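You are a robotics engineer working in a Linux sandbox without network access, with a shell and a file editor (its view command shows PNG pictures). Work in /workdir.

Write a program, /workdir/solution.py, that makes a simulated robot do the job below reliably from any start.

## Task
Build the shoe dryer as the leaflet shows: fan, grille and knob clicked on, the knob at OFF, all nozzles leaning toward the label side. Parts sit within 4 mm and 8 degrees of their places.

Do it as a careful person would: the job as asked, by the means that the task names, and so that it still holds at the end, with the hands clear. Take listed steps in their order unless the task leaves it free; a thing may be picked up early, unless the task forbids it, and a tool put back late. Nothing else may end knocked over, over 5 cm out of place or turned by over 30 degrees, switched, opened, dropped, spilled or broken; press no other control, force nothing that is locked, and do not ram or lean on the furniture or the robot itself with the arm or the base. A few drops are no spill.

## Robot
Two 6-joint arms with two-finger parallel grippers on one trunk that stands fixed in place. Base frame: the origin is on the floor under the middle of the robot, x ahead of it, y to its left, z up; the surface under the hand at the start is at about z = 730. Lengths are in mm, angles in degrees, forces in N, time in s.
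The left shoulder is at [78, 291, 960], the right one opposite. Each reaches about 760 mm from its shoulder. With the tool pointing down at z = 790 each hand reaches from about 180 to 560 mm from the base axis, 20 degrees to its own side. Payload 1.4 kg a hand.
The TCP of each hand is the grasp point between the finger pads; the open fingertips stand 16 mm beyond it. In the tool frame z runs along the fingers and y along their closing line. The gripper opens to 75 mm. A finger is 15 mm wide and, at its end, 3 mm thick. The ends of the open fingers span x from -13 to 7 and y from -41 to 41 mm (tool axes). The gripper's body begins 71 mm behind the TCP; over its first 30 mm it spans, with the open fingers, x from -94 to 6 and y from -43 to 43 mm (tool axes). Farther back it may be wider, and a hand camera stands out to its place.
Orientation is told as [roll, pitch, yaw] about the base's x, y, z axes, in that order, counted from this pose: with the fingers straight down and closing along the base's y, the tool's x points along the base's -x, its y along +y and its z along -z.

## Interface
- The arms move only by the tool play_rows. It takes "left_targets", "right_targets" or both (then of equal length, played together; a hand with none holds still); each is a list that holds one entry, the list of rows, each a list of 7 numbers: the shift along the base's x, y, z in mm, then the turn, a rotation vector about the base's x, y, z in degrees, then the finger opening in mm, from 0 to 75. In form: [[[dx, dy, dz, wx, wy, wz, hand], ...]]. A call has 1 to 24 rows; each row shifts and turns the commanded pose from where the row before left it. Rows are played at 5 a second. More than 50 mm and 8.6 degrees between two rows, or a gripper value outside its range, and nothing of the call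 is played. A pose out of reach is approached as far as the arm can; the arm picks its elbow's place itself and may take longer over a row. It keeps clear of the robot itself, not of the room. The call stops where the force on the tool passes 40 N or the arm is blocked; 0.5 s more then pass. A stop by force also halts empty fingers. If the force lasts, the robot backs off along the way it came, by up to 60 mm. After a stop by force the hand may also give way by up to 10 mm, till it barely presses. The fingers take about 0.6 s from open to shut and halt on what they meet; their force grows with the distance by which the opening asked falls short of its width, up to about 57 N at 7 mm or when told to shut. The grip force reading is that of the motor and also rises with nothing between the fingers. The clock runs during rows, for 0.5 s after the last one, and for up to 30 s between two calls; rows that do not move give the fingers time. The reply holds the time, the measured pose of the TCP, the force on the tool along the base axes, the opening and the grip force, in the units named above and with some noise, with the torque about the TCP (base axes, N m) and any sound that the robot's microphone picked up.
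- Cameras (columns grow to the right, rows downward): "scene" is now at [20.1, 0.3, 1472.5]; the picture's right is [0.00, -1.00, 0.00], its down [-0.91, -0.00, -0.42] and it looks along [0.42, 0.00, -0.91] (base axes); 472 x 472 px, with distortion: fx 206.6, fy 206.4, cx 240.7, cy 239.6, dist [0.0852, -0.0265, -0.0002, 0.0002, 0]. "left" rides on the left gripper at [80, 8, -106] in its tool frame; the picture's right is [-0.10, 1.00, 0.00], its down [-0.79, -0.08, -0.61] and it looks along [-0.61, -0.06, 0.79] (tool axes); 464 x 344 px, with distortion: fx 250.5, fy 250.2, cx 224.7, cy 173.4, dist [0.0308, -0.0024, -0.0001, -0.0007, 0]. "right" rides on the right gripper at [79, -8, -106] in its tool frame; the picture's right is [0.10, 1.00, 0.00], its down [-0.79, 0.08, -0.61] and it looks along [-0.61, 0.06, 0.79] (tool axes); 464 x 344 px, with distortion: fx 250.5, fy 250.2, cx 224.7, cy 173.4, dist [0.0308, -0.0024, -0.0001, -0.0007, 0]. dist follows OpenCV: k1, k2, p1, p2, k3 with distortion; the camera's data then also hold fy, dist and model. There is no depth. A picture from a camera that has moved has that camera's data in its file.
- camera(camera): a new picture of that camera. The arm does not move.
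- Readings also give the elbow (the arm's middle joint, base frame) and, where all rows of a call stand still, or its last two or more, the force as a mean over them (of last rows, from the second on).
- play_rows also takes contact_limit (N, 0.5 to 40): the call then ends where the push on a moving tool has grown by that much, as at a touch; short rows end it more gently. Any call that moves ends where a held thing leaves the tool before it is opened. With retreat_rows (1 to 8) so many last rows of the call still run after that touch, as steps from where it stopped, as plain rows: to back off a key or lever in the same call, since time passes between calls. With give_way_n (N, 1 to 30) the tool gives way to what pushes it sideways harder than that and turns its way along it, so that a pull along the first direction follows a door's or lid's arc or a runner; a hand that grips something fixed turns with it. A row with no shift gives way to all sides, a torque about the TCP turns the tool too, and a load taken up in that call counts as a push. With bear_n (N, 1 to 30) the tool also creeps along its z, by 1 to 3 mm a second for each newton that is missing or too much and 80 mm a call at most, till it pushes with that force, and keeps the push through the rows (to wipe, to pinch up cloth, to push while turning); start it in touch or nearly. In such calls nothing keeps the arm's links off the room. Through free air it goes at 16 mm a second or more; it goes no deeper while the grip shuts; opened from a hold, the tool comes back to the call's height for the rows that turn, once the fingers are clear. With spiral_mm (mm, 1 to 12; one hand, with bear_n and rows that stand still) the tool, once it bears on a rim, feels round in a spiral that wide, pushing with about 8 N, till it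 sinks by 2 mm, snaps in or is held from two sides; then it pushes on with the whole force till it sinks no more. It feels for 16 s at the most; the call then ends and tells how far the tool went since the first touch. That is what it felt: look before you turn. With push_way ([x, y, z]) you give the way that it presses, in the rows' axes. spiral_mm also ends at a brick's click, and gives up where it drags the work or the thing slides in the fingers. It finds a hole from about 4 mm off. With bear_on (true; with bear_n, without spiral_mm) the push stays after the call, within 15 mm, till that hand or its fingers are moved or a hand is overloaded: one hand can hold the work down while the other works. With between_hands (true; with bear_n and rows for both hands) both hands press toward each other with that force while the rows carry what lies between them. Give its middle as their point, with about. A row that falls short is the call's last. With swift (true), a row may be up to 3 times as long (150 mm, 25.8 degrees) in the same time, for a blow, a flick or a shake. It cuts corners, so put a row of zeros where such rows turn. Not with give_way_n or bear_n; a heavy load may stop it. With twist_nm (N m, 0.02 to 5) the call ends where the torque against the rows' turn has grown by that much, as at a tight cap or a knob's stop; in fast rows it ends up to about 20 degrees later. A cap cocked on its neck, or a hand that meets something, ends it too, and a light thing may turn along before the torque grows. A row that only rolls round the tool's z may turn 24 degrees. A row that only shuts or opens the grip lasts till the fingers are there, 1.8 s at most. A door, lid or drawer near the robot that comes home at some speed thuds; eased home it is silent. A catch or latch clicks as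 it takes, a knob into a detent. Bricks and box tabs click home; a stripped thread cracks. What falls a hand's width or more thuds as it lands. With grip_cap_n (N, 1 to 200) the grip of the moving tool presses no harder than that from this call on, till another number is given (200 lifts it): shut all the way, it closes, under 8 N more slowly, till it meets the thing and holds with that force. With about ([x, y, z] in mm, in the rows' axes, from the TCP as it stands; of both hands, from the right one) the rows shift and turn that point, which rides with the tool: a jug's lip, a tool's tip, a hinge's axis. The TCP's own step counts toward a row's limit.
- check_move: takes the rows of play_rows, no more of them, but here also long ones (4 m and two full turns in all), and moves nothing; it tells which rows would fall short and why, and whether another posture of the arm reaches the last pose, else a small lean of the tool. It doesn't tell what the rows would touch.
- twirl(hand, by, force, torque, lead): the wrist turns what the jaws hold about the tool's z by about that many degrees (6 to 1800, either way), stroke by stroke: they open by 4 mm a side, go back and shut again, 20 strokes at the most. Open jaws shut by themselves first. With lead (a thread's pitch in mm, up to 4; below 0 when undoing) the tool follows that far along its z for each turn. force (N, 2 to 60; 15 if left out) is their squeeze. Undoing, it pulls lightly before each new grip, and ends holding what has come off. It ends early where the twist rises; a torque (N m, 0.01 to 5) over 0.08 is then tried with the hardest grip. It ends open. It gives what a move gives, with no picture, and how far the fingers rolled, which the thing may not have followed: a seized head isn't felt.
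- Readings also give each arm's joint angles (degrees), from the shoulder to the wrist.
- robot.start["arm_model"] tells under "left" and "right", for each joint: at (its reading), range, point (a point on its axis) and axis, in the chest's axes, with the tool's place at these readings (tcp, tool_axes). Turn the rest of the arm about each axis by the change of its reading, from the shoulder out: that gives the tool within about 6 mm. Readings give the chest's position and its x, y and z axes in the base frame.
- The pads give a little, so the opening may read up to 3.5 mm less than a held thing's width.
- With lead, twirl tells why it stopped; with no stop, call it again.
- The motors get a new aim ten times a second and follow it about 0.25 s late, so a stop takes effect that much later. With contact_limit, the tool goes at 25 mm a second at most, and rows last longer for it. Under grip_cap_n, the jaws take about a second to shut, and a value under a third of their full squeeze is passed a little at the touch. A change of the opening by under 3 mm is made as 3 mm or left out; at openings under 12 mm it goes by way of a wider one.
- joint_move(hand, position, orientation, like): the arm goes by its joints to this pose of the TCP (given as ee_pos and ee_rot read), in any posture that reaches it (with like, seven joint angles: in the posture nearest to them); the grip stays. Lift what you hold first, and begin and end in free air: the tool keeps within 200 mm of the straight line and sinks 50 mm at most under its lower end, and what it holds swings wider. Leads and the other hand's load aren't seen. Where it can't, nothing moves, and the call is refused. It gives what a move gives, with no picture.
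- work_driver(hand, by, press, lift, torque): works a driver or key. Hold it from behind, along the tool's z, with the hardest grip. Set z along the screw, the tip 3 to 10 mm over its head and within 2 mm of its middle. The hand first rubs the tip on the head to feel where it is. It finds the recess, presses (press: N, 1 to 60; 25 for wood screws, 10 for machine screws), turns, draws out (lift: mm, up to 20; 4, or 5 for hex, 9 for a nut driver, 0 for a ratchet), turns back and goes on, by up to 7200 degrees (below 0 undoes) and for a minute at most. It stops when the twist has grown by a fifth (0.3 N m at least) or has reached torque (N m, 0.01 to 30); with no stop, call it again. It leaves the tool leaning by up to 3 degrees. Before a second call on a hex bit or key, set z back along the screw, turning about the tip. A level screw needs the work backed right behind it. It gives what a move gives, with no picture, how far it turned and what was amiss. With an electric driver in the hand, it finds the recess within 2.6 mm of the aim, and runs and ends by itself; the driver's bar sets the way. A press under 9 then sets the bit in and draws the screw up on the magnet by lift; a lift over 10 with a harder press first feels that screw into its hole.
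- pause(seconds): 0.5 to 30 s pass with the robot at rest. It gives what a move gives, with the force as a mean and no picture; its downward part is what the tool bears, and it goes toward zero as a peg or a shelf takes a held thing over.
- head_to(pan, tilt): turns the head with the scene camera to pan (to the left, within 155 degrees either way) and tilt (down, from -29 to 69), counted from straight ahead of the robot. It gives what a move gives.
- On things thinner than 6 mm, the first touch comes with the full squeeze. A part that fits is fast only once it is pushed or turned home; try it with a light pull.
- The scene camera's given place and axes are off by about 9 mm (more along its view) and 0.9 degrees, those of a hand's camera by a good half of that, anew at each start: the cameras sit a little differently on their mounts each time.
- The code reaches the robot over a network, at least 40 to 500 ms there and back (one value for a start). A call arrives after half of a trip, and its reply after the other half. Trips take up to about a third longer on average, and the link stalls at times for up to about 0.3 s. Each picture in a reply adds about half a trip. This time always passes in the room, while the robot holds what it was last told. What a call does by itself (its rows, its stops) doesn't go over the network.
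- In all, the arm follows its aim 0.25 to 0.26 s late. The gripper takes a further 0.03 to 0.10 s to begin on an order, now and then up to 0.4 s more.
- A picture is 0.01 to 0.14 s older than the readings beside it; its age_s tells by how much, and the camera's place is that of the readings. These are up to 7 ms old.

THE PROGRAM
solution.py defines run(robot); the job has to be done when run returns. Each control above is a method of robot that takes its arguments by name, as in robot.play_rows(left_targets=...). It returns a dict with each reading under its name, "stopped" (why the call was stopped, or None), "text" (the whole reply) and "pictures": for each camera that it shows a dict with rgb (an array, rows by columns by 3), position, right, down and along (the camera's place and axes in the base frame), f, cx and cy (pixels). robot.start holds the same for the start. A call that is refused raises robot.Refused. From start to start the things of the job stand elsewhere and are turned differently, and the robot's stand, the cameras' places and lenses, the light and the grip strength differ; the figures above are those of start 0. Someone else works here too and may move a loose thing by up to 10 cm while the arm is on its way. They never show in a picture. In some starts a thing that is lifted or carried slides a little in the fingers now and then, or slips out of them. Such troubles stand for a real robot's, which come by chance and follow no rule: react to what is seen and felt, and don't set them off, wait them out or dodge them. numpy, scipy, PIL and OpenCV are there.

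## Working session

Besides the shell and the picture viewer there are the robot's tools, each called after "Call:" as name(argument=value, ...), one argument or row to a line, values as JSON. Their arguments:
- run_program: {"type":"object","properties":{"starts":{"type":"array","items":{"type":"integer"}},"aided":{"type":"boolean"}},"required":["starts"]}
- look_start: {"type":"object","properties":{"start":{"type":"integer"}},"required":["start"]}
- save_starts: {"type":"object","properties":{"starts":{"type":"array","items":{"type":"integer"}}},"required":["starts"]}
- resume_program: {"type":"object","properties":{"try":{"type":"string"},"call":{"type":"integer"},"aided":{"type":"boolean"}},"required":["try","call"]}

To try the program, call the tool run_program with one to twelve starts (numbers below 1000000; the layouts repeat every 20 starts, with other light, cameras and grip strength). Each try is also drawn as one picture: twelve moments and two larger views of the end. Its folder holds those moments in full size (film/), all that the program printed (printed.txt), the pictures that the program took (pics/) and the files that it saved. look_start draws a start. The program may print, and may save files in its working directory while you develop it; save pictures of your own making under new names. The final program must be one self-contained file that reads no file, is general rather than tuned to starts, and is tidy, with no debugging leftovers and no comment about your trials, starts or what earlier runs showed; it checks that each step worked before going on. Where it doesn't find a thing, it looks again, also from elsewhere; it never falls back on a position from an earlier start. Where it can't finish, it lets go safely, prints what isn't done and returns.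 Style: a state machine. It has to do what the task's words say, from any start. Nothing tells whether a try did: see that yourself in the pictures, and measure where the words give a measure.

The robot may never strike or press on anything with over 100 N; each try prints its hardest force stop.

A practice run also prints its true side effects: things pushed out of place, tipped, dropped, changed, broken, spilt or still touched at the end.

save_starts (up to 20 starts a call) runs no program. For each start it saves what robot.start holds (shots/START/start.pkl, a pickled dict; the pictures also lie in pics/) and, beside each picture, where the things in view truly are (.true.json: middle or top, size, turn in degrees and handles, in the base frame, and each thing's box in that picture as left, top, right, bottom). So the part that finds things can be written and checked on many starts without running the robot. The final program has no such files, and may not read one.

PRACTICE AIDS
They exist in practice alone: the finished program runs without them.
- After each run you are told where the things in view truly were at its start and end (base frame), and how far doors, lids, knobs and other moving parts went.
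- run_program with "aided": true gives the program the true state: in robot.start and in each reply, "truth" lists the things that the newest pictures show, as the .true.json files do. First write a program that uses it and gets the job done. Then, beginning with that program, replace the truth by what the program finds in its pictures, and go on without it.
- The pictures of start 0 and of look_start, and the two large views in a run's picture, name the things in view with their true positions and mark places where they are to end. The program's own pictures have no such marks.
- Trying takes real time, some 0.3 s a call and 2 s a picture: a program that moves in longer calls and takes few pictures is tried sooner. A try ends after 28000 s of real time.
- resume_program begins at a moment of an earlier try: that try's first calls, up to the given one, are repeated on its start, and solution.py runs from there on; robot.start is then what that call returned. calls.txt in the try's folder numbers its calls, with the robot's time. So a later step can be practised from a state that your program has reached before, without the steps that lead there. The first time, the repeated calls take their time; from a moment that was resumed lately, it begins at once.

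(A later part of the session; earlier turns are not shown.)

```bash
cd /workdir; cat src/j_plan.py src/l_job.py
```

```text
# ---------------------------------------------------------------- choosing grips

BACK_OFF = pose(p=(0, 0, -38))
LIFT = 25.0
Leg = collections.namedtuple("Leg", "side grip width gap squeeze source target final cost")


def free_spots(world, solids, count):
    """Places on the board, well apart, that have the most room and lie at a handy distance."""
    spots = move(world.rig.place("board"), box(np.arange(-370, 371, 20), np.arange(-120, 121, 20), [BOARD_TOP]))
    standing = [solid for solid in solids if solid[2] is not FIXTURES["board"].hulls[0]]
    merit, chosen = world.room(spots[:, None] + 9 * UP, np.zeros(1), standing, floor=0) - abs(spots[:, 0] - 340) / 8, []
    while len(chosen) < count:
        chosen.append(spots[merit.argmax()])
        merit[norm(spots - chosen[-1]) < 75] -= 100
    return np.array(chosen)


class Route:
    """The cheapest chain of grips that takes a part to its goal, resting it on the board between them.

    Place 0 is where the part lies, place 1 its goal. A chain ends there, or at a fixed cost where
    the part is let fall flat. A hold replaces the first grip. Clearances are tested only for the
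    grips that the cheapest chain would use.
    """

    REGRIP = 7.0

    def __init__(self, world, part, goal, depth, hold=None, shunned=(), spare=False):
        self.world, self.kind, self.depth, self.hold = world, part.kind, depth, hold
        self.solids = world.solids([part])
        self.places = np.array([goal if hold else part.T, goal])
        self.place_costs, self.ends = np.array([np.inf, 0]), np.array([False, True])
        grips = part.kind.grips_at(self.places[0])
        grips = grips.joined(*(self._spare_grips(T) for T in self.places[bool(hold):] if spare), *([hold.grip()] if hold else []))
        self.grips, self.widths, self.gaps, self.squeezes, self.grip_costs = grips
        self.handles = self.kind.twins[:, None] @ self.grips
        self.costs = np.stack([self._reach_costs(T, True) for T in self.places])
        self.costs[1] += self._sight_costs()
        self.costs[1, ..., -1] += 9 * hold.setbacks if hold else 0
        for side, tool in shunned:
            step = step_between(self.places[:, None, None] @ self.handles, tool)
            self.costs[:, :, list(SIDE).index(side)] += 4 * np.exp(-(norm(step * [1, 1, 1, 0.7, 0.7, 0.7]) / 20) ** 2)
        self.tested = np.zeros(self.costs.shape, bool)
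        self.leg = self._search()
        if self.leg is None or self.leg.cost > self.REGRIP + 2:
            self._add_resting_places()
            self.leg = self._search()

    def _spare_grips(self, place):
        """Some of the part's spare grips that an arm can take freely at a place."""
        spare, found = self.kind.spare_grips(), []
        spare = spare.only(move(place @ spare.tools, GUARDED[:8] * (1, 0.7, 1))[..., 2].min(1) > self.world.rig.level)
        for side in SIDE:
            tools = place @ spare.tools
            grips = spare.only(np.flatnonzero((self.world.rig.reach(side, tools)[1] > 3) & (tools[:, 2, 2] < 0.1))[:1500])
            if len(grips.tools):
                gaps = np.min([self.world.clearance(side, place @ grips.tools @ shift, grips.widths + grips.gaps, self.solids) - needed
                               for shift, needed in ((np.eye(4), 0.5), (BACK_OFF, 6))], 0)
                grips = self.kind.usable(grips.only(np.flatnonzero(gaps > 0)[:200]))
                found.append(grips.only(np.argsort(grips.costs + np.arange(len(grips.costs)) / 30)[:60]))
        return spare.only(slice(0)).joined(*found)

    def _reach_costs(self, place, allowed):
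        """By twin, arm and grip: how awkward the arm's posture is at a place."""
        costs = np.full((len(self.handles), 2, len(self.grips)), np.inf)
        tools = place @ self.handles
        allowed = allowed & (tools[..., 2, 2] < 0.1)
        for arm, side in enumerate(SIDE):
            q, room = self.world.rig.reach(side, tools[allowed])
            awkward = (np.maximum(14 - room, 0) / 9) ** 2 + (q[:, 4] / 70) ** 2 + (q[:, 5] / 130) ** 2
            costs[:, arm][allowed] = np.where(room > 3, awkward, np.inf)
        return costs

    def _sight_costs(self):
        """By arm and grip: how badly the hand's camera sees the part's underside meet its seat."""
        cameras = np.array([self.grips @ self.world.rig.mount[side] for side in SIDE])
        ray = move(inv(cameras), [[0, 0, -8.0]])[..., 0, :]
        off_axis, steep = angle_between(ray, UP), angle_between(cameras[..., :3, 3], UP)
        flat = len(self.kind.alike) >= len(SPINS)
        return 3 * ramp(off_axis, 22, 36) + (10 if flat else 3) * ramp(steep, 30, 10) + 3 * ramp(steep, 65, 88)

    def _add_resting_places(self):
        world, kind, board = self.world, self.kind, self.world.rig.place("board")
        standing = [solid for solid in self.solids if solid[2] is not FIXTURES["board"].hulls[0]]
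        chosen = free_spots(world, self.solids, 12)
        places, costs, place_costs, ends = [self.places], [self.costs], [self.place_costs], [self.ends]
        spheres = gripper_spheres(self.widths + self.gaps)
        for number, rest in enumerate(kind.rests_like(-self.hold.T[2] if self.hold else self.places[0, 2])):
            lowest = [(move(rest @ handles, spheres[..., :3])[..., 2] - spheres[..., 3]).min(-1) for handles in self.handles]
            spins = len(kind.twins) > 4 and abs(rest[2, 2]) > 0.99
            tries = (pose(p=chosen)[:, None] @ SPINS[:1 if spins else None] @ rest).reshape(-1, 4, 4)
            skin = move(tries, kind.skin)
            gaps = world.room(skin, np.zeros(len(kind.skin)), standing, floor=0)
            fits = (gaps > 18) & (abs(move(inv(board), skin)[..., :2]) < BOARD_SIZE - 8).all((1, 2))
            places.append(tries[fits])
            costs += [self._reach_costs(T, np.array(lowest) > 2)[None] for T in tries[fits]]
            place_costs.append(self.REGRIP + 3 * (number > 0) + 6 * (number > 2) + 5 * (number > 4) + 2 * ramp(gaps[fits], 50, 18))
            ends.append(np.full(fits.sum(), number >= len(kind.rests)))
        self.places, self.costs, self.place_costs, self.ends = map(np.concatenate, (places, costs, place_costs, ends))
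        self.tested = np.concatenate([self.tested, np.zeros(self.costs[2:].shape, bool)])

    def _test(self, place, through):
        """Adds the cost of tight clearance to the untested grips at a place that look best."""
        ranked = np.where(self.tested[place], np.inf, self.costs[place] + through)
        best = np.argsort(ranked, None)[:24]
        twins, arms, grips = np.unravel_index(best[np.isfinite(ranked.flat[best])], ranked.shape)
        lift, openings = (self.depth + LIFT, self.widths + RELEASE_GAP) if place == 1 else (LIFT, self.widths + self.gaps)
        for arm, side in enumerate(SIDE):
            twin, grip = twins[arms == arm], grips[arms == arm]
            if len(grip):
                tools = self.places[place] @ self.handles[twin, grip]
                tools = np.concatenate([tools, tools @ BACK_OFF, shifted(tools, lift * UP)])
                _, room = self.world.rig.reach(side, tools)
                gaps = self.world.clearance(side, tools, np.tile(openings[grip], 3), self.solids).reshape(3, -1)
                room = room.reshape(3, -1).min(0)
                held = bool(self.hold) & (grip == len(self.grips) - 1)
                free = (room > 1) & (gaps.min(0) > np.where(held, -2, 0.5)) & (gaps[1] > 6)
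                eyes = (tools[len(grip):2 * len(grip)] @ self.world.rig.mount[side])[:, :3, 3]
                top = move(self.places[place], self.kind.centre) + (8 + self.depth * (place == 1)) * UP
                tight = 2.2 * ramp(gaps.min(0), 9, 0) ** 2 + 3 * ramp(room, 10, 1) + 5 * ~self.world.in_sight(eyes, top, self.solids)
                self.costs[place, twin, arm, grip] += np.where(free, tight, np.inf)
                self.tested[place, twin, arm, grip] = True

    def _chain(self, via):
        """The cheapest chain as (place, arm, grip, next place) with its cost, and what each hold costs from there."""
        to_go = np.where(self.ends, self.place_costs, np.inf)
        for _ in range(4):
            holding = (via + to_go[:, None, None]).min(0)
            picking = via + self.grip_costs + holding
            to_go = self.place_costs + np.where(self.ends, 0, picking.min((1, 2)))
        if self.hold:
            arm = list(SIDE).index(self.hold.side)
            picking[0] = np.inf
            picking[0, arm, -1] = holding[arm, -1]
        chain, place, cost = [], 0, picking[0].min()
        while not self.ends[place] and np.isfinite(cost) and len(chain) < 6:
            arm, grip = np.unravel_index(picking[place].argmin(), picking[place].shape)
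            chain.append((place, arm, grip, (via[:, arm, grip] + to_go).argmin()))
            place = chain[-1][3]
        return chain, cost, holding

    def _search(self):
        via = self.costs.min(1)
        for _ in range(400):
            chain, cost, holding = self._chain(via)
            if not chain:
                return None
            stops = [(place, self.costs[place, :, arm, grip].argmin(), arm, grip)
                     for source, arm, grip, target in chain for place in (source, target)]
            untested = [stop for stop in stops[bool(self.hold):] if not self.tested[stop]]
            if not untested:
                (source, first, arm, grip), (target, second, _, _) = stops[:2]
                self.chain = [(list(SIDE)[a], np.round(self.places[p][:3, 3]).tolist(), round(float(angle_between(-(self.places[p] @ self.handles[t, g])[:3, 2], UP)))) for p, t, a, g in stops]  # DEV
                return Leg(list(SIDE)[arm], self.grips[grip], self.widths[grip], self.gaps[grip], self.squeezes[grip],
                           self.places[source] @ self.kind.twins[first], self.places[target] @ self.kind.twins[second], target == 1, cost)
            for place, _, arm, grip in untested:
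                through = np.minimum(holding, cost) + self.grip_costs
                through[arm, grip] = -100
                self._test(place, through)
                via[place] = self.costs[place].min(0)
        return None


def next_leg(*task):
    """The first leg of the cheapest route, with spare grips where the usual ones do badly."""
    routes = [Route(*task)]
    if routes[0].leg is None or routes[0].leg.cost > 2 * Route.REGRIP + 2:
        routes.append(Route(*task, spare=True))
    CHAINS[:] = [(round(float(route.leg.cost), 1), route.chain) if route.leg else None for route in routes]  # DEV
    return min((route.leg for route in routes if route.leg), key=lambda leg: leg.cost, default=None)


CHAINS = []  # DEV
# ---------------------------------------------------------------- the state machine

State = enum.Enum("State", "CALIBRATE FIND CHOOSE PICK CARRY PUT_DOWN INSERT CHECK RECOVER INSPECT LET_GO WITHDRAW DONE")


class Job:
    """Each state is a method of the same name that returns the next state; a setback leads to RECOVER."""

    SETBACKS_PER_SEAT = 28
    SETBACKS_IN_ALL = 60
    SETBACKS_IN_ALL = int(open('/workdir/dev/setbacks.txt').read())  # DEV

    def __init__(self, robot):
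        self.rng = np.random.default_rng(0)
        self.rig = Rig(robot.start)
        self.world = World(self.rig)
        self.arms = {side: Arm(robot, self.world, side, self.rng) for side in SIDE}
        self.eyes = Eyes(robot, self.world, self.arms, self.rng)
        self.hands = Hands(self.world, self.arms, self.eyes)
        self.refused = robot.Refused
        self.steps = leaflet_steps()
        self.seats = [seat for step in self.steps for seat in step]
        self.world.parts = [Part(kind) for kind in KINDS for seat in self.seats if seat.kind is kind]
        self.state, self.setbacks, self.calibrated, self.searches = State.CALIBRATE, 0, False, 0
        self.seat = self.part = self.leg = None
        self.pictures, self.shunned = [], []

    def run(self):
        while self.state is not State.DONE:
            note(self)  # DEV
            try:
                self.state = getattr(self, self.state.name.lower())()
            except (Setback, self.refused) as setback:
                print(f"{self.state.name}: {setback}")
                self.setbacks += 1
                self.state = self.after_setback()
        for seat in self.seats:
            if seat.part is None:
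                print(f"Not done: a {seat.kind.name} is not fitted.")
            elif seat.askew:
                print(f"Not done: the {seat.kind.name} has clicked on, but looks askew.")

    def after_setback(self):
        if self.setbacks <= self.SETBACKS_IN_ALL:
            return self.state if self.state in (State.LET_GO, State.WITHDRAW) else State.RECOVER
        return State.LET_GO if self.setbacks <= self.SETBACKS_IN_ALL + 5 else State.DONE

    @property
    def busy_arm(self):
        return next((arm for arm in self.arms.values() if arm.held), None)

    def lost_parts(self):
        return [part for part in self.world.parts if part.T is None and not (self.busy_arm and self.busy_arm.held.part is part)]

    def park(self):
        for arm in self.arms.values():
            arm.park()

    def overview(self):
        """With both arms out of the way, sees whether the base and the loose parts are where they were."""
        self.park()
        picture = self.eyes.shoot("scene")
        if self.eyes.learn(picture)["base"] is False:
            print('  base lost', picture.notes)  # DEV
            self.eyes.refind_base(picture)
        self.eyes.miss_parts(picture)
        return picture

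    def calibrate(self):
        self.park()
        picture, found = self.eyes.find_fixtures()
        if not (found["base"] and found["board"]):
            self.eyes.robot.head_to(pan=float(self.rng.uniform(-15, 15)), tilt=float(self.rng.uniform(55, 68)))
            raise Setback("the base and the board are not seen")
        self.pictures = []
        for side, arm in self.arms.items():
            arm.set_opening(FULL_OPENING)
            pictures = self.eyes.survey(side)
            arm.park()
            if len(pictures) < 4:
                raise Setback(f"the {side} camera is not calibrated")
            self.pictures += pictures
        self.eyes.review([*self.pictures, picture])
        self.calibrated = True
        return State.FIND

    def find(self):
        """Looks from near at everything that could be a lost part; the hands keep high meanwhile."""
        self.world.unknown_below = self.rig.level + 150
        self.searches += 1
        rough = Search(self.eyes, [*self.pictures, self.overview()])
        for arm in self.arms.values():
            arm.set_opening(FULL_OPENING)
        lost = self.lost_parts()
        self.world.unknown_below = self.rig.level + 15 + 2 * max((part.kind.radius for part in lost), default=0)
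        targets = [part.last_seen for part in lost if part.last_seen is not None]
        for colour in Search.COLOURS:
            count = sum(part.kind.colour == colour for part in lost)
            targets += list(rough.spots(colour, 55, count + min(count, 2)))
        if self.searches > 1:
            targets += list(self.rng.permutation(move(self.rig.place("board"), box((-400, -220, 220, 400), (-90, 80, 220), [20])))[:6])
        print('  targets', np.round(targets).astype(int).tolist(), file=LOG)  # DEV
        self.pictures = self.eyes.scan(np.reshape(targets, (-1, 3)))
        search = Search(self.eyes, [*self.pictures, self.overview()])
        dump(self, search.pictures)  # DEV
        for seat in self.seats:
            self.find_in_seat(seat, search)
        for part in self.lost_parts():
            search.locate(part, 0.64 - 0.1 * self.searches)
            part.last_seen = None
            if part.kind is KNOB and part.T is not None:
                self.eyes.orient_knob(part, self.pictures)
        self.pictures = []
        if self.lost_parts() and self.searches < 3:
            return State.FIND
        self.world.unknown_below, self.searches = 0, 0
        return State.CHOOSE

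    def find_in_seat(self, seat, search):
        """Sees whether a lost part is in a seat; unless it was pressed home there, it will be fitted anew."""
        part = next((part for part in self.lost_parts() if part.kind is seat.kind), None)
        if part and seat.part is None and seat.setbacks + seat.pressed:
            home = self.rig.place("base") @ seat.T
            quality, T = self.eyes.fit_loose(part.kind, home, search.pictures, resting=False)
            print('    in seat', part.kind.name, round(quality, 2), step_between(home, T).round(1), file=LOG)  # DEV
            if quality > 0.6 and part.kind.same(T, home, 9, 20):
                search.settle(part, with_line(T, search.pictures)[0] if part.kind is KNOB else T)
                part.last_seen = None
                if seat.pressed and self.sits_right(seat, part):
                    self.accept(seat, part)

    def choose(self):
        """Chooses the next seat of the leaflet's present step, a part for it, and a grip."""
        self.leg = None
        self.overview()
        seats = next(([seat for seat in step if seat.part is None] for step in self.steps if not all(seat.part for seat in step)), [])
        if any(part.last_seen is not None for part in self.lost_parts()):
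            raise Setback("a part is no longer where it was")
        if not seats:
            return State.INSPECT
        base, options = self.rig.place("base"), []
        for seat in seats:
            loose = [part for part in self.world.parts if part.kind is seat.kind and part.T is not None and part.fitted is None]
            alike = [other for other in seats if other.kind is seat.kind]
            loose.sort(key=lambda part: part.centre[1])
            alike.sort(key=lambda other: (base @ other.T)[1, 3])
            crossed = [len(loose) > 1 and rank != alike.index(seat) for rank in range(len(loose))]
            options += [(seat.setbacks // 3 + cross - (base @ seat.T)[0, 3] / 1000, seat, part) for part, cross in zip(loose, crossed)]
        for _, seat, part in sorted(options, key=lambda option: option[0]):
            if seat.setbacks < self.SETBACKS_PER_SEAT:
                self.leg = next_leg(self.world, part, base @ seat.T, seat.depth, None, self.shunned)
                print('  ', seat.kind.name, CHAINS)  # DEV
                if self.leg:
                    self.seat, self.part = seat, part
                    return State.PICK
        for part in {part for _, _, part in options}:
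            part.lose()
        self.setbacks += 10
        return State.FIND if self.setbacks < self.SETBACKS_IN_ALL else State.LET_GO

    def pick(self):
        self.hands.pick(self.part, self.leg)
        return State.CARRY

    def carry(self):
        """Decides, for the grip as it really is, whether the part goes home or is first put down."""
        arm, seat = self.busy_arm, self.seat
        leg = next_leg(self.world, self.part, self.rig.place("base") @ seat.T, seat.depth, arm.held, self.shunned)
        print('   carry', CHAINS, file=LOG)  # DEV
        if leg is None or seat.setbacks >= self.SETBACKS_PER_SEAT or not seat.ready:
            self.hands.abandon(arm)
            raise Setback(f"there is no way on with the {self.part.kind.name} in this grip")
        self.leg = leg
        return State.INSERT if self.leg.final else State.PUT_DOWN

    def put_down(self):
        self.seat.setbacks += 1
        self.hands.put_down(self.busy_arm, self.leg.target)
        return State.CHOOSE

    def insert(self):
        self.hands.insert(self.busy_arm, self.seat, self.leg.target)
        return State.CHECK

    def check(self):
        """Sees whether the part sits right. What has clicked on stays on; the fan cannot be told from its dark well."""
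        part, seat = self.part, self.seat
        if seat.clicked or seat.kind is FAN:
            self.accept(seat, part)
        there = seat.kind is not FAN and self.look_at_seat(self.arms[self.leg.side])
        right = there and self.sits_right(seat, part)
        if part.seat:
            seat.askew = there and not right
        elif not there:
            part.lose()
            raise Setback(f"the {part.kind.name} has not stayed in its seat")
        elif not right:
            raise Setback(f"the {part.kind.name} does not sit right")
        self.accept(seat, part)
        self.shunned = []
        return State.CHOOSE

    def look_at_seat(self, arm):
        """Fits the part that was just let go of; in doubt, again from farther off. Tells whether it is there."""
        part = self.part

        def look(*doubt):
            picture = self.eyes.shoot(arm.side)
            self.eyes.learn(picture, ["base"])
            return self.eyes.refit(picture, part, *doubt)

        there = look(1, 1, 2, 2, 2, 2)
        if not (there and self.sits_right(self.seat, part)):
            part.T = self.rig.place("base") @ self.seat.nearest(inv(self.rig.place("base")) @ part.T)
            if arm.go_view(part.centre, (200, 300), lambda postures, _: norm(postures - arm.joints), (30, 60), [part, "base"]):
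                return look(2, 2, 3, 2, 2, 3)
        return there

    def sits_right(self, seat, part):
        seen = inv(self.rig.place("base")) @ part.T
        ideal = seat.nearest(seen)
        shift = move(seen, part.kind.centre) - move(ideal, part.kind.centre)
        print('   seated', part.kind.name, shift.round(1), step_between(ideal, seen)[3:].round(1))  # DEV
        return norm(shift * (1, 1, 0.75)) < 3.8 and norm(step_between(ideal, seen)[3:]) < 6 and seat.ready

    def accept(self, seat, part):
        """Counts a part as fitted."""
        seat.part, part.seat, part.fitted = part, seat, seat.nearest(inv(self.rig.place("base")) @ part.T)
        self.world.carry_fitted()

    def recover(self):
        if not self.calibrated:
            return State.CALIBRATE
        if self.leg:
            self.seat.setbacks += 1
            self.shunned.append((self.leg.side, (self.leg.target if self.busy_arm else self.leg.source) @ self.leg.grip))
        if self.busy_arm:
            self.busy_arm.held.setbacks += 1
            self.hands.check_hold(self.busy_arm, *JOLTED)
            return State.CARRY
        self.leg = None
        if any(part.last_seen is not None for part in self.lost_parts()):
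            return State.FIND
        return State.CHOOSE

    def inspect(self):
        """Looks the dryer over from both sides; a part that is seen to be out of its seat is fitted again."""
        middle = move(self.rig.place("base"), (0, 0, 120))
        shown = [seat for seat in self.seats if seat.kind not in (FAN, FILTER)]
        faults = collections.Counter()
        for side, arm in self.arms.items():
            arm.set_opening(FULL_OPENING)
            if arm.go_view(middle, (280, 420), lambda postures, _: norm(postures - arm.joints), (30, 60), ["base", *self.world.parts]):
                picture = self.eyes.shoot(side)
                self.eyes.learn(picture, ["base"])
                for seat in shown:
                    seen, share = coverage(picture, seat.kind, seat.part.T, self.eyes.screens(picture, [seat.part]))
                    print('    inspect', seat.kind.name, round(seen, 2), round(share, 2), file=LOG)  # DEV
                    faults[seat] += (seen > 0.5) * (1 if share < 0.5 else -1)
            arm.park()
        for seat in shown:
            if faults[seat] > 0:
                seat.part.lose()
        if not all(seat.part for seat in shown):
            raise Setback("a part has left its seat")
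        return State.LET_GO

    def let_go(self):
        arm = self.busy_arm
        if arm:
            self.hands.check_hold(arm, *JOLTED)
            self.hands.abandon(arm)
        return State.WITHDRAW

    def withdraw(self):
        self.park()
        return State.DONE


def run(robot):
    robot = Counted(robot)  # DEV
    if resumed(robot): return  # DEV
    Job(robot).run()
```

```bash
cd /workdir; cat src/f_parts.py; sed -n '/def miss_parts/,/^    def [a-z_]*(self/p' src/i_eyes.py
```

```text
# ---------------------------------------------------------------- the parts
# A part's frame lies in the middle of its underside, with z up as when it is fitted.

PICK_GAP = 18.0
NARROW_GAP = 10.0
RELEASE_GAP = 6.0
FULL_SQUEEZE = 200.0
SPINS = pose(rz(np.arange(0, 360, 15)))


class Grips(collections.namedtuple("Grips", "tools widths gaps squeezes costs")):
    """Tool poses in a part's frame, each with the part's width, how much wider the fingers open, their force and a cost."""

    def only(self, which):
        return Grips(*(column[which] for column in self))

    def joined(self, *others):
        return Grips(*map(np.concatenate, zip(self, *others)))


def grip_family(centre, pad, width, headings, leans, cost=0.0, weight=1.0):
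    """Grips that put a point between the pads on a centre, as rows for Grips.

    At heading 0 the fingers close along the part's y; the lean turns the tool about that line.
    """
    return [(pose(rz(turn) @ ry(-lean) @ TOOL_DOWN, centre) @ pose(p=-np.array(pad)), width, PICK_GAP, FULL_SQUEEZE,
             cost + weight * (lean / 60) ** 2) for turn in headings for lean in leans]


def thinned(points, gap):
    """Indices of a subset of the points that leaves none farther than gap from it."""
    chosen, apart = [0], norm(points - points[0])
    while apart.max() > gap:
        chosen.append(apart.argmax())
        apart = np.minimum(apart, norm(points - points[chosen[-1]]))
    return np.array(chosen)


class Kind:
    """A sort of part: its looks, its solid shape, the poses that look alike, and how to grip it.

    Waists are oval sections, as y, z, the two half axes and the tilt, that can be gripped from any side.
    Set down with one of its topples pointing up, the part falls into a rest from which it can be stood up.
    """

    def __init__(self, name, mesh, stacks, twins, waists, grips, squeeze=FULL_SQUEEZE, marked=False, topples=()):
        self.name, self.colour, self.meshes, self.squeeze, self.waists = name, mesh.colour, [mesh], squeeze, np.array(waists)
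        self.twins = self.alike = twins
        self.hulls = [Hull(np.vstack(rings)) for rings in stacks]
        self.verts = np.vstack([hull.verts for hull in self.hulls])
        self.centre, self.radius, self.height = mesh.centre, mesh.radius, self.verts[:, 2].max()
        cells = box(*(np.arange(low - 9, high + 10, 2) for low, high in zip(self.verts.min(0), self.verts.max(0))))
        depth = self.distance(cells)
        self.mass_centre = cells[depth < 0].mean(0) * (0, 1, 1)
        skin, halo = cells[(depth < -1) & (depth > -3)], cells[(depth > 5) & (depth < 8)]
        self.skin, self.halo = skin[thinned(skin, self.radius / 6)], halo[thinned(halo, 2 + self.radius / 5)]
        self.corners = self.verts[thinned(self.verts, 2.5)]
        self.rests = self._rests()
        self.tipped = [shifted(self._tipped(turn_onto(unit(np.array(up)), UP)), 4 * UP) for up in topples]
        if marked:
            grips, self.twins = [(twin @ tool, *rest) for twin in twins for tool, *rest in grips], twins[:1]
        self.grips = self.usable(Grips(*map(np.array, zip(*grips))))

    def distance(self, points):
        return np.min([hull.distance(points) for hull in self.hulls], 0)

    def usable(self, grips):
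        """The grips in which the part is clear of the open gripper, and touches only the pads of the closed one."""
        for share, margin in ((1, 1.5), (0, -2.5)):
            spheres = gripper_spheres(grips.widths + share * grips.gaps)
            gaps = [(self.distance(move(T, s[:, :3])) - s[:, 3]).min() for T, s in zip(grips.tools, spheres)]
            grips = grips.only(np.array(gaps) > margin)
        return grips._replace(squeezes=np.minimum(grips.squeezes, self.squeeze))

    def grips_at(self, T):
        """The usual grips; for a lying part also those across its waists with level fingers."""
        if abs(T[2, 2]) > 0.85 or len(self.twins) >= len(SPINS):
            return self.grips
        turn = heading(T[2, :2])
        turns = [turn, turn + 180] if len(self.twins) == 1 else [turn]
        level = [grip for y, z, a, b, tilt in self.waists if tilt < 20
                 for grip in grip_family((0, y, z), (-1, 0, 8), 2 * norm(rz(turn)[:2, 1] * (a, b)), turns, range(-120, 121, 10), 2.0)]
        return self.grips.joined(self.usable(Grips(*map(np.array, zip(*level)))))

    def spare_grips(self, count=90000):
        """Grips across the waists from all ways, with the fingers barely open, down to a hold by their very tips.

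        An oval gripped askew wants to turn, and one that bulges beyond the fingertips wants to pop out.
        """
        rng = np.random.default_rng(0)
        y, z, a, b, tilt = rng.choice(self.waists, count).T
        ways, depths = unit(rng.normal(size=(count, 3))), rng.uniform(7, 16 + b / 4)
        closing = unit(np.cross(ways, UP)) * rng.choice([-1, 1], (count, 1))
        tools = pose(np.stack([np.cross(closing, ways), closing, ways], -1), -ways * depths[:, None])
        half = norm(closing[:, :2] * np.c_[a, b])
        askew = (a * a - b * b) * abs(closing[:, 0] * closing[:, 1]) / half
        wedge = sum(np.maximum(depths + 2.5 + way * askew - 16, 0) for way in (1, -1)) * half ** 3 / (a * b) ** 2
        grips = Grips(rng.choice(self.twins, count) @ pose(rx(tilt), np.c_[0 * y, y, z]) @ tools, 2 * half, np.full(count, NARROW_GAP),
                      np.where(wedge > 0.1, 20, FULL_SQUEEZE), 2.5 + 14 * wedge + 35 * askew / half + tilt / 25)
        return grips.only((wedge < 0.85) & (askew < 0.3 * half))

    def _rests(self):
        """Poses in which the part stays put on level ground at z = 0, with its mass over the origin."""
        verts = self.verts - self.mass_centre
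        faces, downs = ConvexHull(verts).equations, [-UP]
        for face in faces[np.argsort(-faces[:, 3])]:
            lowest = (faces[faces[:, :3] @ face[:3] > 0.94, 3] < face[3] + 0.01).all()
            nudged = (turn_onto(UP, face[:3]) @ SPINS[:, :3, :3] @ ry(8))[..., 2]
            steady = lowest and (nudged @ verts.T).max(1).min() > -face[3] - 0.7
            if steady and (self.twins[:, :3, :3] @ face[:3] @ np.transpose(downs)).max() < 0.85:
                downs.append(unit(face[:3] * (abs(face[:3]) > 0.09)))
        turns = np.array([turn_onto(down, -UP) for down in downs])
        rests = pose(turns, -turns @ self.mass_centre)
        return shifted(rests, -move(rests, self.verts)[..., 2].min(1)[:, None] * UP)

    def rests_like(self, up):
        """The rests and then the tipped poses; those of a round part rolled so that a given side of it is up.

        A round part that is far from upright gets a pose that is tipped so little that it falls flat.
        """
        if len(self.alike) < len(SPINS):
            return np.array([*self.rests, *self.tipped])
        rests = np.array([*self.rests, self._tipped(ry(40))] if up[2] < 0.6 else self.rests)
        return rests @ pose(rz(heading(rests[:, 2]) - heading(up)))

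    def _tipped(self, R):
        return pose(R, -(R @ self.mass_centre) * LEVEL - (self.verts @ R[2]).min() * UP)

    def nearest_rest(self, T):
        """The pose near T in which the part would rest on level ground, and the angle to it."""
        downs = (self.rests[:, None] @ inv(self.alike))[..., 2, :3].reshape(-1, 3) @ T[:3, :3].T
        nearest = downs[downs[:, 2].argmax()]
        R = turn_onto(nearest, UP) @ T[:3, :3]
        return pose(R, move(T, self.centre) - R @ self.centre), angle_between(nearest, UP)

    def same(self, poses, T, shift, turn):
        """Which poses look like T, within a shift and a turn."""
        traces = np.einsum("...ij,nij->...n", poses[..., :3, :3], (T @ self.alike)[:, :3, :3]).max(-1)
        apart = norm(poses[..., :3, :3] @ self.centre + poses[..., :3, 3] - move(T, self.centre))
        return (apart < shift) & (traces > 1 + 2 * np.cos(np.radians(turn)))

    def nearest_twin(self, T, like):
        """Of the poses that count as T, the one turned most like another."""
        twins = T @ self.twins
        return twins[np.einsum("nij,ij->n", twins[:, :3, :3], like[:3, :3]).argmax()]

    def spun_like(self, T, like, always=False):
        """A round part's pose, spun about its axis to be most like another; a marked part only on demand."""
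        if len(self.alike if always else self.twins) < len(SPINS):
            return T
        R = T[:3, :3].T @ like[:3, :3]
        return T @ pose(rz(np.degrees(np.arctan2(R[1, 0] - R[0, 1], R[0, 0] + R[1, 1]))))


def with_flips(twins, height):
    return np.concatenate([twins, twins @ pose(rx(180), height * UP)])


def drum(radius, low, high):
    return [oval(radius, radius, z, count=24) for z in (low, high)]


def tube_kind(name, a, b, height):
    profile = [(2.35, 0), (1.8, 0), (0, 2.3), (0, height - 2.3), (1.8, height), (2.35, height), (2.35, 0)]
    mesh = Mesh("dark", loft([oval(a - inset, b - inset, z) for inset, z in profile]))
    waists = [(0, z, a, b, 0) for z in np.arange(height - 16, 38, -17)]
    grips = [grip for _, z, *_ in waists for turn, width, cost in ((0, 2 * b, 0), (90, 2 * a, 0.2))
             for grip in grip_family((0, 0, z), (-1, 0, 8), width, [turn], range(-90, 91, 10), cost)]
    return Kind(name, mesh, [[oval(a, b, 0), oval(a, b, height)]], with_flips(pose(rz([0, 180])), height), waists, grips)


def nozzle_kind(name, spigot, sections):
    """Sections, from the shoulder to the mouth, are ovals given as y, z, the two half axes and the tilt."""
    rows = CubicSpline(np.arange(len(sections)), sections)(np.linspace(0, len(sections) - 1, 16))
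    rings = [oval(spigot[0] - inset, spigot[1] - inset, z, count=28) for inset, z in ((1.85, 0), (0, 3.4), (0, SPIGOT))]
    rings += [oval(a, b, 0, count=28) @ rx(tilt).T + [0, y, z] for y, z, a, b, tilt in rows]
    grips = [grip for (y, z, a, _, _), cost in zip(rows[[2, 5, 7, 8]], (0, 0.2, 1.2, 3))
             for grip in grip_family((0, y, z), (-1, 0, 8), 2 * a, (90, 270), range(-120, 121, 10), cost)]
    y, z, a, b, _ = rows[2]
    grips += grip_family((0, y, z), (-1, 0, 8), 2 * a, (90, 270), (130, 140, 150, *range(160, 201, 4)), 2.5, weight=0)
    grips += grip_family((0, y, z - 1), (0, 0, 9), 2 * b, (0, 180), range(-110, 111, 10), 1.0)
    stacks = [rings[0:3], rings[3:9], rings[8:13], rings[12:]]
    waists = np.c_[rows[:, :4], heading(np.gradient(rows[:, :2], axis=0)) - 90][2:11:2]
    ribs = np.vstack([ring[5:10] for ring in rings[8:15]])
    mesh = Mesh("orange", solid(rings), true_at=lambda points: (norm(points[:, None] - ribs) > 4.2).all(1))
    return Kind(name, mesh, stacks, np.eye(4)[None], waists, grips, topples=[(0, 0.82, -0.57), (0.62, 0.45, 0.65), (-0.62, 0.45, 0.65)])


SPIGOT = 14.0
LEANS = range(-60, 71, 10)
FAN_CORE, FAN_BLADES = (turned([(0, 0), (18.8, 0), (18.8, 2), (18, 2.1), (radius, 15), (5.9, 15), (5.9, 28.9), (0, 28.9)]) for radius in (11, 18))
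FAN = Kind("fan", Mesh("dark", FAN_BLADES, true_at=lambda points: abs(points[:, 2] - 9.5) > 7.45, core=Mesh("dark", FAN_CORE)),
           [drum(18.8, 0, 15.5), drum(5.9, 15.5, 28.9)], SPINS, [(0, 24, 5.9, 5.9, 0), (0, 8, 18.8, 18.8, 0)],
           grip_family((0, 0, 25), (0.5, 0, 10.5), 11.8, [0], range(-60, 71, 5)))
FILTER = Kind("filter", Mesh("blue", turned([(0, 0), (21.4, 0), (22.4, 2.5), (22.4, 12.5), (21.4, 15), (0, 15)])),
              [drum(22.4, 0, 15)], with_flips(SPINS, 15), [(0, 9, 22.4, 22.4, 0)],
              grip_family((0, 0, 13.5), (0.5, 0, 11), 44.8, [0], LEANS), squeeze=8)
GRILLE = Kind("grille", Mesh("dark", turned([(0, 17), (26, 17), (26, 0), (28.6, 0), (28.6, 19), (0, 19)])),
              [drum(28.6, 0, 19)], SPINS, [(0, 11, 28.6, 28.6, 0)], grip_family((0, 0, 12), (0, 0, 9), 57, [0], LEANS))
KNOB = Kind("knob", Mesh("dark", turned([(0, 0), (13.3, 0), (13.3, 11), (12.9, 16.9), (0, 16.9)])),
            [drum(13.3, 0, 16.9)], SPINS, [(0, 10, 13.3, 13.3, 0)], grip_family((0, 0, 12), (0.5, 0, 10), 26.6, [0], LEANS), marked=True)
SHORT_TUBE = tube_kind("short tube", 17.0, 13.45, 75)
LONG_TUBE = tube_kind("long tube", 21.9, 16.9, 130)
SMALL_NOZZLE = nozzle_kind("small nozzle", (13.3, 9.85), [
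    (0, SPIGOT, 17.0, 13.5, 0), (-0.25, 25.95, 17.08, 13.45, 12.3), (-4.17, 36.35, 16.64, 11.38, 16.1),
    (-13.9, 46.73, 15.97, 9.23, 37.0), (-23.5, 54.2, 14.07, 6.63, 50.8), (-32.06, 59.92, 8.3, 2.79, 55.6)])
LARGE_NOZZLE = nozzle_kind("large nozzle", (18.3, 13.35), [
    (0, SPIGOT, 22.03, 17.03, 0), (-1.27, 30.7, 21.97, 16.27, 12.8), (-8.33, 43.96, 21.38, 13.58, 20.7),
    (-20.64, 56.49, 20.68, 11.18, 43.4), (-34.36, 67.32, 18.53, 8.48, 49.2), (-48.0, 76.91, 10.88, 3.43, 55.1)])
KINDS = (LONG_TUBE, SHORT_TUBE, GRILLE, FAN, KNOB, LARGE_NOZZLE, SMALL_NOZZLE, FILTER)


class Seat:
    """Where a part belongs, as a pose in the base's frame.

    From its depth over that pose the part is hemmed in. At each of the catches it meets a rim if it
    is off the line; below the height called inside it has found its way in.
    """

    def __init__(self, kind, place, height, depth, catches=None, under=None):
        self.kind, self.T, self.under = kind, pose(p=(*place, height)), under
        self.depth, self.catches = depth, catches or [depth]
        self.inside = max(self.catches[-1] / 2, self.catches[-1] - 5)
        self.clicks = kind in (FAN, KNOB, GRILLE)
        self.part, self.setbacks = None, 0
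        self.pressed = self.clicked = self.askew = False

    def nearest(self, T):
        """Of the poses that count as seated, the one turned most like T."""
        return self.kind.spun_like(self.kind.nearest_twin(self.T, T), T)

    @property
    def ready(self):
        return self.under is None or self.under.part is not None


def leaflet_steps():
    """The seats, grouped into the leaflet's steps."""
    fan = Seat(FAN, WELL, 29.5, WELL_RIM - 29.5, [32.0, 13.5])
    pad = Seat(FILTER, WELL, BASE_TOP, 4.8, under=fan)
    caps = [Seat(KNOB, KNOB_SHAFT, BASE_TOP, 10), Seat(GRILLE, WELL, BASE_TOP, 15.5, [4.8], pad)]
    short, long = ([Seat(kind, place, BASE_TOP - SOCKET_DEPTH, SOCKET_DEPTH) for place in places]
                   for kind, places in ((SHORT_TUBE, SMALL_SOCKETS), (LONG_TUBE, LARGE_SOCKETS)))
    small, large = ([Seat(kind, tube.T[:2, 3], tube.T[2, 3] + tube.kind.height - SPIGOT, SPIGOT, under=tube) for tube in tubes]
                    for kind, tubes in ((SMALL_NOZZLE, short), (LARGE_NOZZLE, long)))
    return [[fan], [pad], caps, long + short, small, large]


class Part:
    """One part; its pose T is None while it is held or lost. Once fitted, it has a seat and a pose in the base's frame."""

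    def __init__(self, kind):
        self.kind, self.T, self.seat, self.fitted, self.last_seen = kind, None, None, None, None

    @property
    def centre(self):
        return move(self.T, self.kind.centre)

    def lose(self):
        if self.seat:
            self.seat.part = None
        self.last_seen, self.T, self.seat, self.fitted = self.centre, None, None, None


class Hold:
    """A part in a hand, with its pose T in the tool's frame and the pose that it had at first."""

    def __init__(self, side, part, T, width, gap):
        self.side, self.part, self.T, self.first, self.width, self.gap = side, part, T, T, width, gap
        self.setbacks = 0

    def grip(self):
        return Grips(inv(self.T)[None], [self.width], [self.gap], [FULL_SQUEEZE], [0])

    def spheres(self):
        return np.c_[move(self.T, self.part.kind.skin), np.full(len(self.part.kind.skin), 4.0)]
    def miss_parts(self, picture, more=(), loose=True):
        """Loses the parts that a picture should show and does not; the fan cannot be told from its dark well."""
        for part in self.world.parts:
            if part.T is not None and (part.kind is not FAN if part.seat else loose):
                shown, share = coverage(picture, part.kind, part.T, [*self.screens(picture, [part]), *more])
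                if shown > 0.6 and share < 0.3 or (part.seat and part.kind is FILTER and shown > 0.2 and share < 0.1):
                    print('  gone', part.kind.name, picture.camera, round(shown, 2), round(share, 2))  # DEV
                    show(picture, [(part.kind.meshes, inv(picture.T) @ part.T)], 'gone')  # DEV
                    part.lose()

    def orient_knob(self, knob, pictures):
```

```bash
cd /workdir; cat src/g_world.py; cat dev/t79.py; cat dev/ed.py
```

```text
# ---------------------------------------------------------------- keeping clear


class World:
    """The table, the fixtures and the parts, as obstacles."""

    REACH = 60.0

    def __init__(self, rig):
        self.rig, self.parts, self.table, self.refuted = rig, [], None, []
        self.unknown_below = TABLE_LEVEL + 150

    def solids(self, skip=()):
        """Every obstacle as (owner, pose, hull)."""
        found = [("trunk", np.eye(4), hull) for hull in (TRUNK, *SHOULDERS)]
        for name, fixture in FIXTURES.items():
            T = self.rig.place(name)
            found += [(name, T, hull) for hull in fixture.hulls]
        found += [(part, part.T, hull) for part in self.parts if part.T is not None for hull in part.kind.hulls]
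        return [solid for solid in found if solid[0] not in skip]

    def carry_fitted(self):
        """Keeps the fitted parts on the base as its estimated place changes."""
        for part in self.parts:
            if part.fitted is not None:
                part.T = self.rig.place("base") @ part.fitted

    def ground(self, points):
        """Height of what a loose part would rest on under points: the table, the board, a holder or the base."""
        on_board, on_base = (move(inv(self.rig.place(name)), points)[..., :2] for name in ("board", "base"))
        height = BOARD_TOP * (abs(on_board) < BOARD_SIZE).all(-1)
        near = (abs(on_board[..., 1] - BLOCKS[0][1]) < 25)
        for x, y, a, b in BLOCKS:
            on_block = near & (abs(on_board[..., 0] - x) < 31)
            height[on_block] = np.where(norm((on_board[on_block] - (x, y)) / (a + 5, b + 5)) < 1, BLOCK_TOP - SPIGOT, BLOCK_TOP)
        height[(abs(on_base) < (137, 82)).all(-1)] = BOARD_TOP + BASE_TOP
        return self.rig.level + height

    def grounded(self, kind, T):
        """Poses raised or lowered till the part touches the ground."""
        corners = move(T, kind.corners)
        return shifted(T, (self.ground(corners) - corners[..., 2]).max(-1)[..., None] * UP)

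    def likelihood(self, kind, T):
        """How likely a loose part is to lie so: hardly in the air, over a hole, on the fan's hub, or where it was looked for in vain."""
        holes = move(self.rig.place("base"), [hole.mean(0) for hole in HOLES])
        doubts = [0.5 * (norm((holes - move(T, kind.centre)) * LEVEL).min() < 14), 0.4 * (kind is FAN and T[2, 2] < -0.4),
                  0.2 * any(other is kind and kind.same(T, place, 8, 20) for other, place in self.refuted)]
        return ramp(abs(self.grounded(kind, T)[2, 3] - T[2, 3]), 22, 5) * np.prod(1 - np.array(doubts))

    def room(self, centres, radii, solids, floor=None):
        """For each set of spheres, the gap to the nearest obstacle; gaps over REACH are not told apart."""
        floor = self.rig.level if floor is None else floor
        gaps = np.minimum((centres[..., 2] - radii).min(-1) - floor, self.REACH)
        lows, highs = (centres - radii[:, None]).min(-2), (centres + radii[:, None]).max(-2)
        for owner, T, hull in solids:
            corners = move(T, hull.verts)
            low, high = corners.min(0), corners.max(0)
            sets = np.flatnonzero(np.maximum(low - highs, lows - high).max(-1) < gaps)
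            if len(sets):
                apart = np.maximum(low - centres[sets], centres[sets] - high).max(-1) - radii
                rows, columns = np.nonzero(apart < gaps[sets, None])
                points = move(inv(T), centres[sets[rows], columns])
                distance = hull.distance(points)
                if owner == "base":
                    distance = base_distance(points, distance)
                np.minimum.at(gaps, sets[rows], distance - radii[columns])
        return gaps

    def clearance(self, side, tools, opening, solids, load=None):
        """Gap between the obstacles and an arm at these tool poses, with a load's spheres in the tool frame."""
        spheres = gripper_spheres(opening)
        centres, radii = self.rig.links(side, self.rig.aim(side, tools, rough=True))
        centres, radii = [move(tools, spheres[..., :3]), centres[:, 3:]], [GRIPPER_BEADS[:, 3], radii[3:]]
        if load is not None:
            centres.append(move(tools, load[:, :3]))
            radii.append(load[:, 3])
        guard = TRUNK.distance(move(tools, GUARDED)).min(-1) - 4
        return np.minimum(self.room(np.concatenate(centres, 1), np.concatenate(radii), solids), guard)

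    def headroom(self, tools):
        """How far a gripper stays above the height that parts not yet found may have."""
        spheres = gripper_spheres(FULL_OPENING)
        return (move(tools, spheres[:, :3])[..., 2] - spheres[:, 3]).min(-1) - self.unknown_below

    def in_sight(self, eyes, target, solids):
        """Which eyes have a free line to the target."""
        line = target + (eyes - target)[:, None] * np.linspace(0.12, 1, 16)[:, None]
        gaps = np.full(len(eyes), np.inf)
        for _, T, hull in solids:
            gaps = np.minimum(gaps, hull.distance(move(inv(T), line)).min(-1))
        return gaps > 4


def base_distance(points, to_box):
    """Adds the well, its rim and the knob's shaft to the distance from the base's box."""
    from_well, height = norm(points[:, :2] - WELL), points[:, 2]
    rim = np.maximum(abs(from_well - 24) - 1.5, height - WELL_RIM)
    shaft = np.maximum(norm(points[:, :2] - KNOB_SHAFT) - 3, height - BASE_TOP - 11)
    return np.minimum(np.minimum(rim, shaft), np.maximum(to_box, 22.8 - from_well))


def joint_path(corners):
    """Postures along straight lines in joint space, close enough for clearance tests."""
    path = [corners[0][None]]
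    for a, b in zip(corners, corners[1:]):
        count = int(norm((b - a) * [9, 9, 8, 4.5, 3.5, 2.2]) / 16) + 2
        path.append(np.linspace(a, b, count)[1:])
    return np.vstack(path)


def plan_path(world, side, start, goal, opening, solids, load, rng):
    """A joint path that keeps well clear of everything, except near its two ends."""
    ends = np.array([start, goal])
    end_tools = world.rig.tool(side, ends)

    def gaps(tools):
        return np.array([world.clearance(side, tools, opening, solids, load), world.headroom(tools)])

    end_gaps = gaps(end_tools).T[..., None]

    def is_clear(path, margin):
        for stride in (4, 1):
            away = [norm((path[::stride] - end) * [7, 7, 6, 4, 3, 2]) for end in ends]
            needed = np.minimum(*(gap - 1 + 0.2 * far for gap, far in zip(end_gaps, away)))
            if (gaps(world.rig.tool(side, path[::stride])) < np.minimum(needed, margin)).any():
                return False
        return True

    def raised(i, count):
        inward = unit((arm_root(side) - end_tools[i, :3, 3]) * [1, 1, 0])
        shift = (rng.uniform(10, 190, (count, 1)) * UP + rng.uniform(-10, 130, (count, 1)) * inward
                 + rng.normal(0, 15, (count, 3)) - rng.uniform(0, 50, (count, 1)) * end_tools[i, :3, 2])
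        return np.clip(world.rig.aim(side, shifted(end_tools[i], shift)), JOINT_LOW + 4, JOINT_HIGH - 4)

    for margins in ((22, 12), (16, 9), (12, 6), (9, 4)):
        firsts, lasts = raised(0, 60), raised(1, 60)
        routes = [[start, goal]] + [[start, a, b, goal] for a, b in zip(firsts, lasts)]
        routes += [[start, a + share * (b - a), goal] for a, b, share in zip(firsts, lasts, rng.uniform(0, 1, 40))]
        for margin, path in itertools.product(margins, sorted(map(joint_path, routes), key=len)):
            if is_clear(path, margin):
                return path
    return None
import lib,glob,sys,re
from lib import *
for f in sorted(glob.glob('/workdir/runs/04[4579]_start*/log.txt')):
    L=open(f).read().split('\n');d=f[:-7]
    for i,l in enumerate(L):
        m=re.match(r'(\d+) INSERT',l)
        if not m: continue
        try: job=lib.load(d+'state%s.pkl'%m[1])
        except Exception as e: continue
        arm=job.busy_arm
        if not arm or job.seat.kind not in (GRILLE,KNOB): continue
        tool=inv(arm.held.T);s=gripper_spheres(arm.width)
        low=(move(tool,s[:,:3])[:,2]-s[:,3]).min()
        k=i+1;tries=[]
        while k<len(L) and not re.match(r'\d+ [A-Z]',L[k]):
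            t=re.search(r'try .*(True|False) \[.*\] (\S+)',L[k])
            if t: tries.append(t[1][0]+str(int(float(t[2]))))
            k+=1
        print(d.split('/')[3][:11].ljust(11),job.seat.kind.name,'lean',round(float(angle_between(-tool[:3,2],UP))*np.sign(tool[2,0])),'low',round(low,1),' '.join(tries))
def sub(f,a,b,n=1):
    f='/workdir/src/'+f.removesuffix('.py')+'.py' if '/' not in f else f
    s=open(f).read(); assert s.count(a)>=1,(f,a); assert n==0 or s.count(a)==n,(f,a,s.count(a)); open(f,'w').write(s.replace(a,b))
def between(f,a,b,new):
    f='/workdir/src/'+f.removesuffix('.py')+'.py' if '/' not in f else f
    s=open(f).read(); i=s.index(a); j=s.index(b,i+len(a)) if b else len(s); open(f,'w').write(s[:i]+new+s[j:])
```

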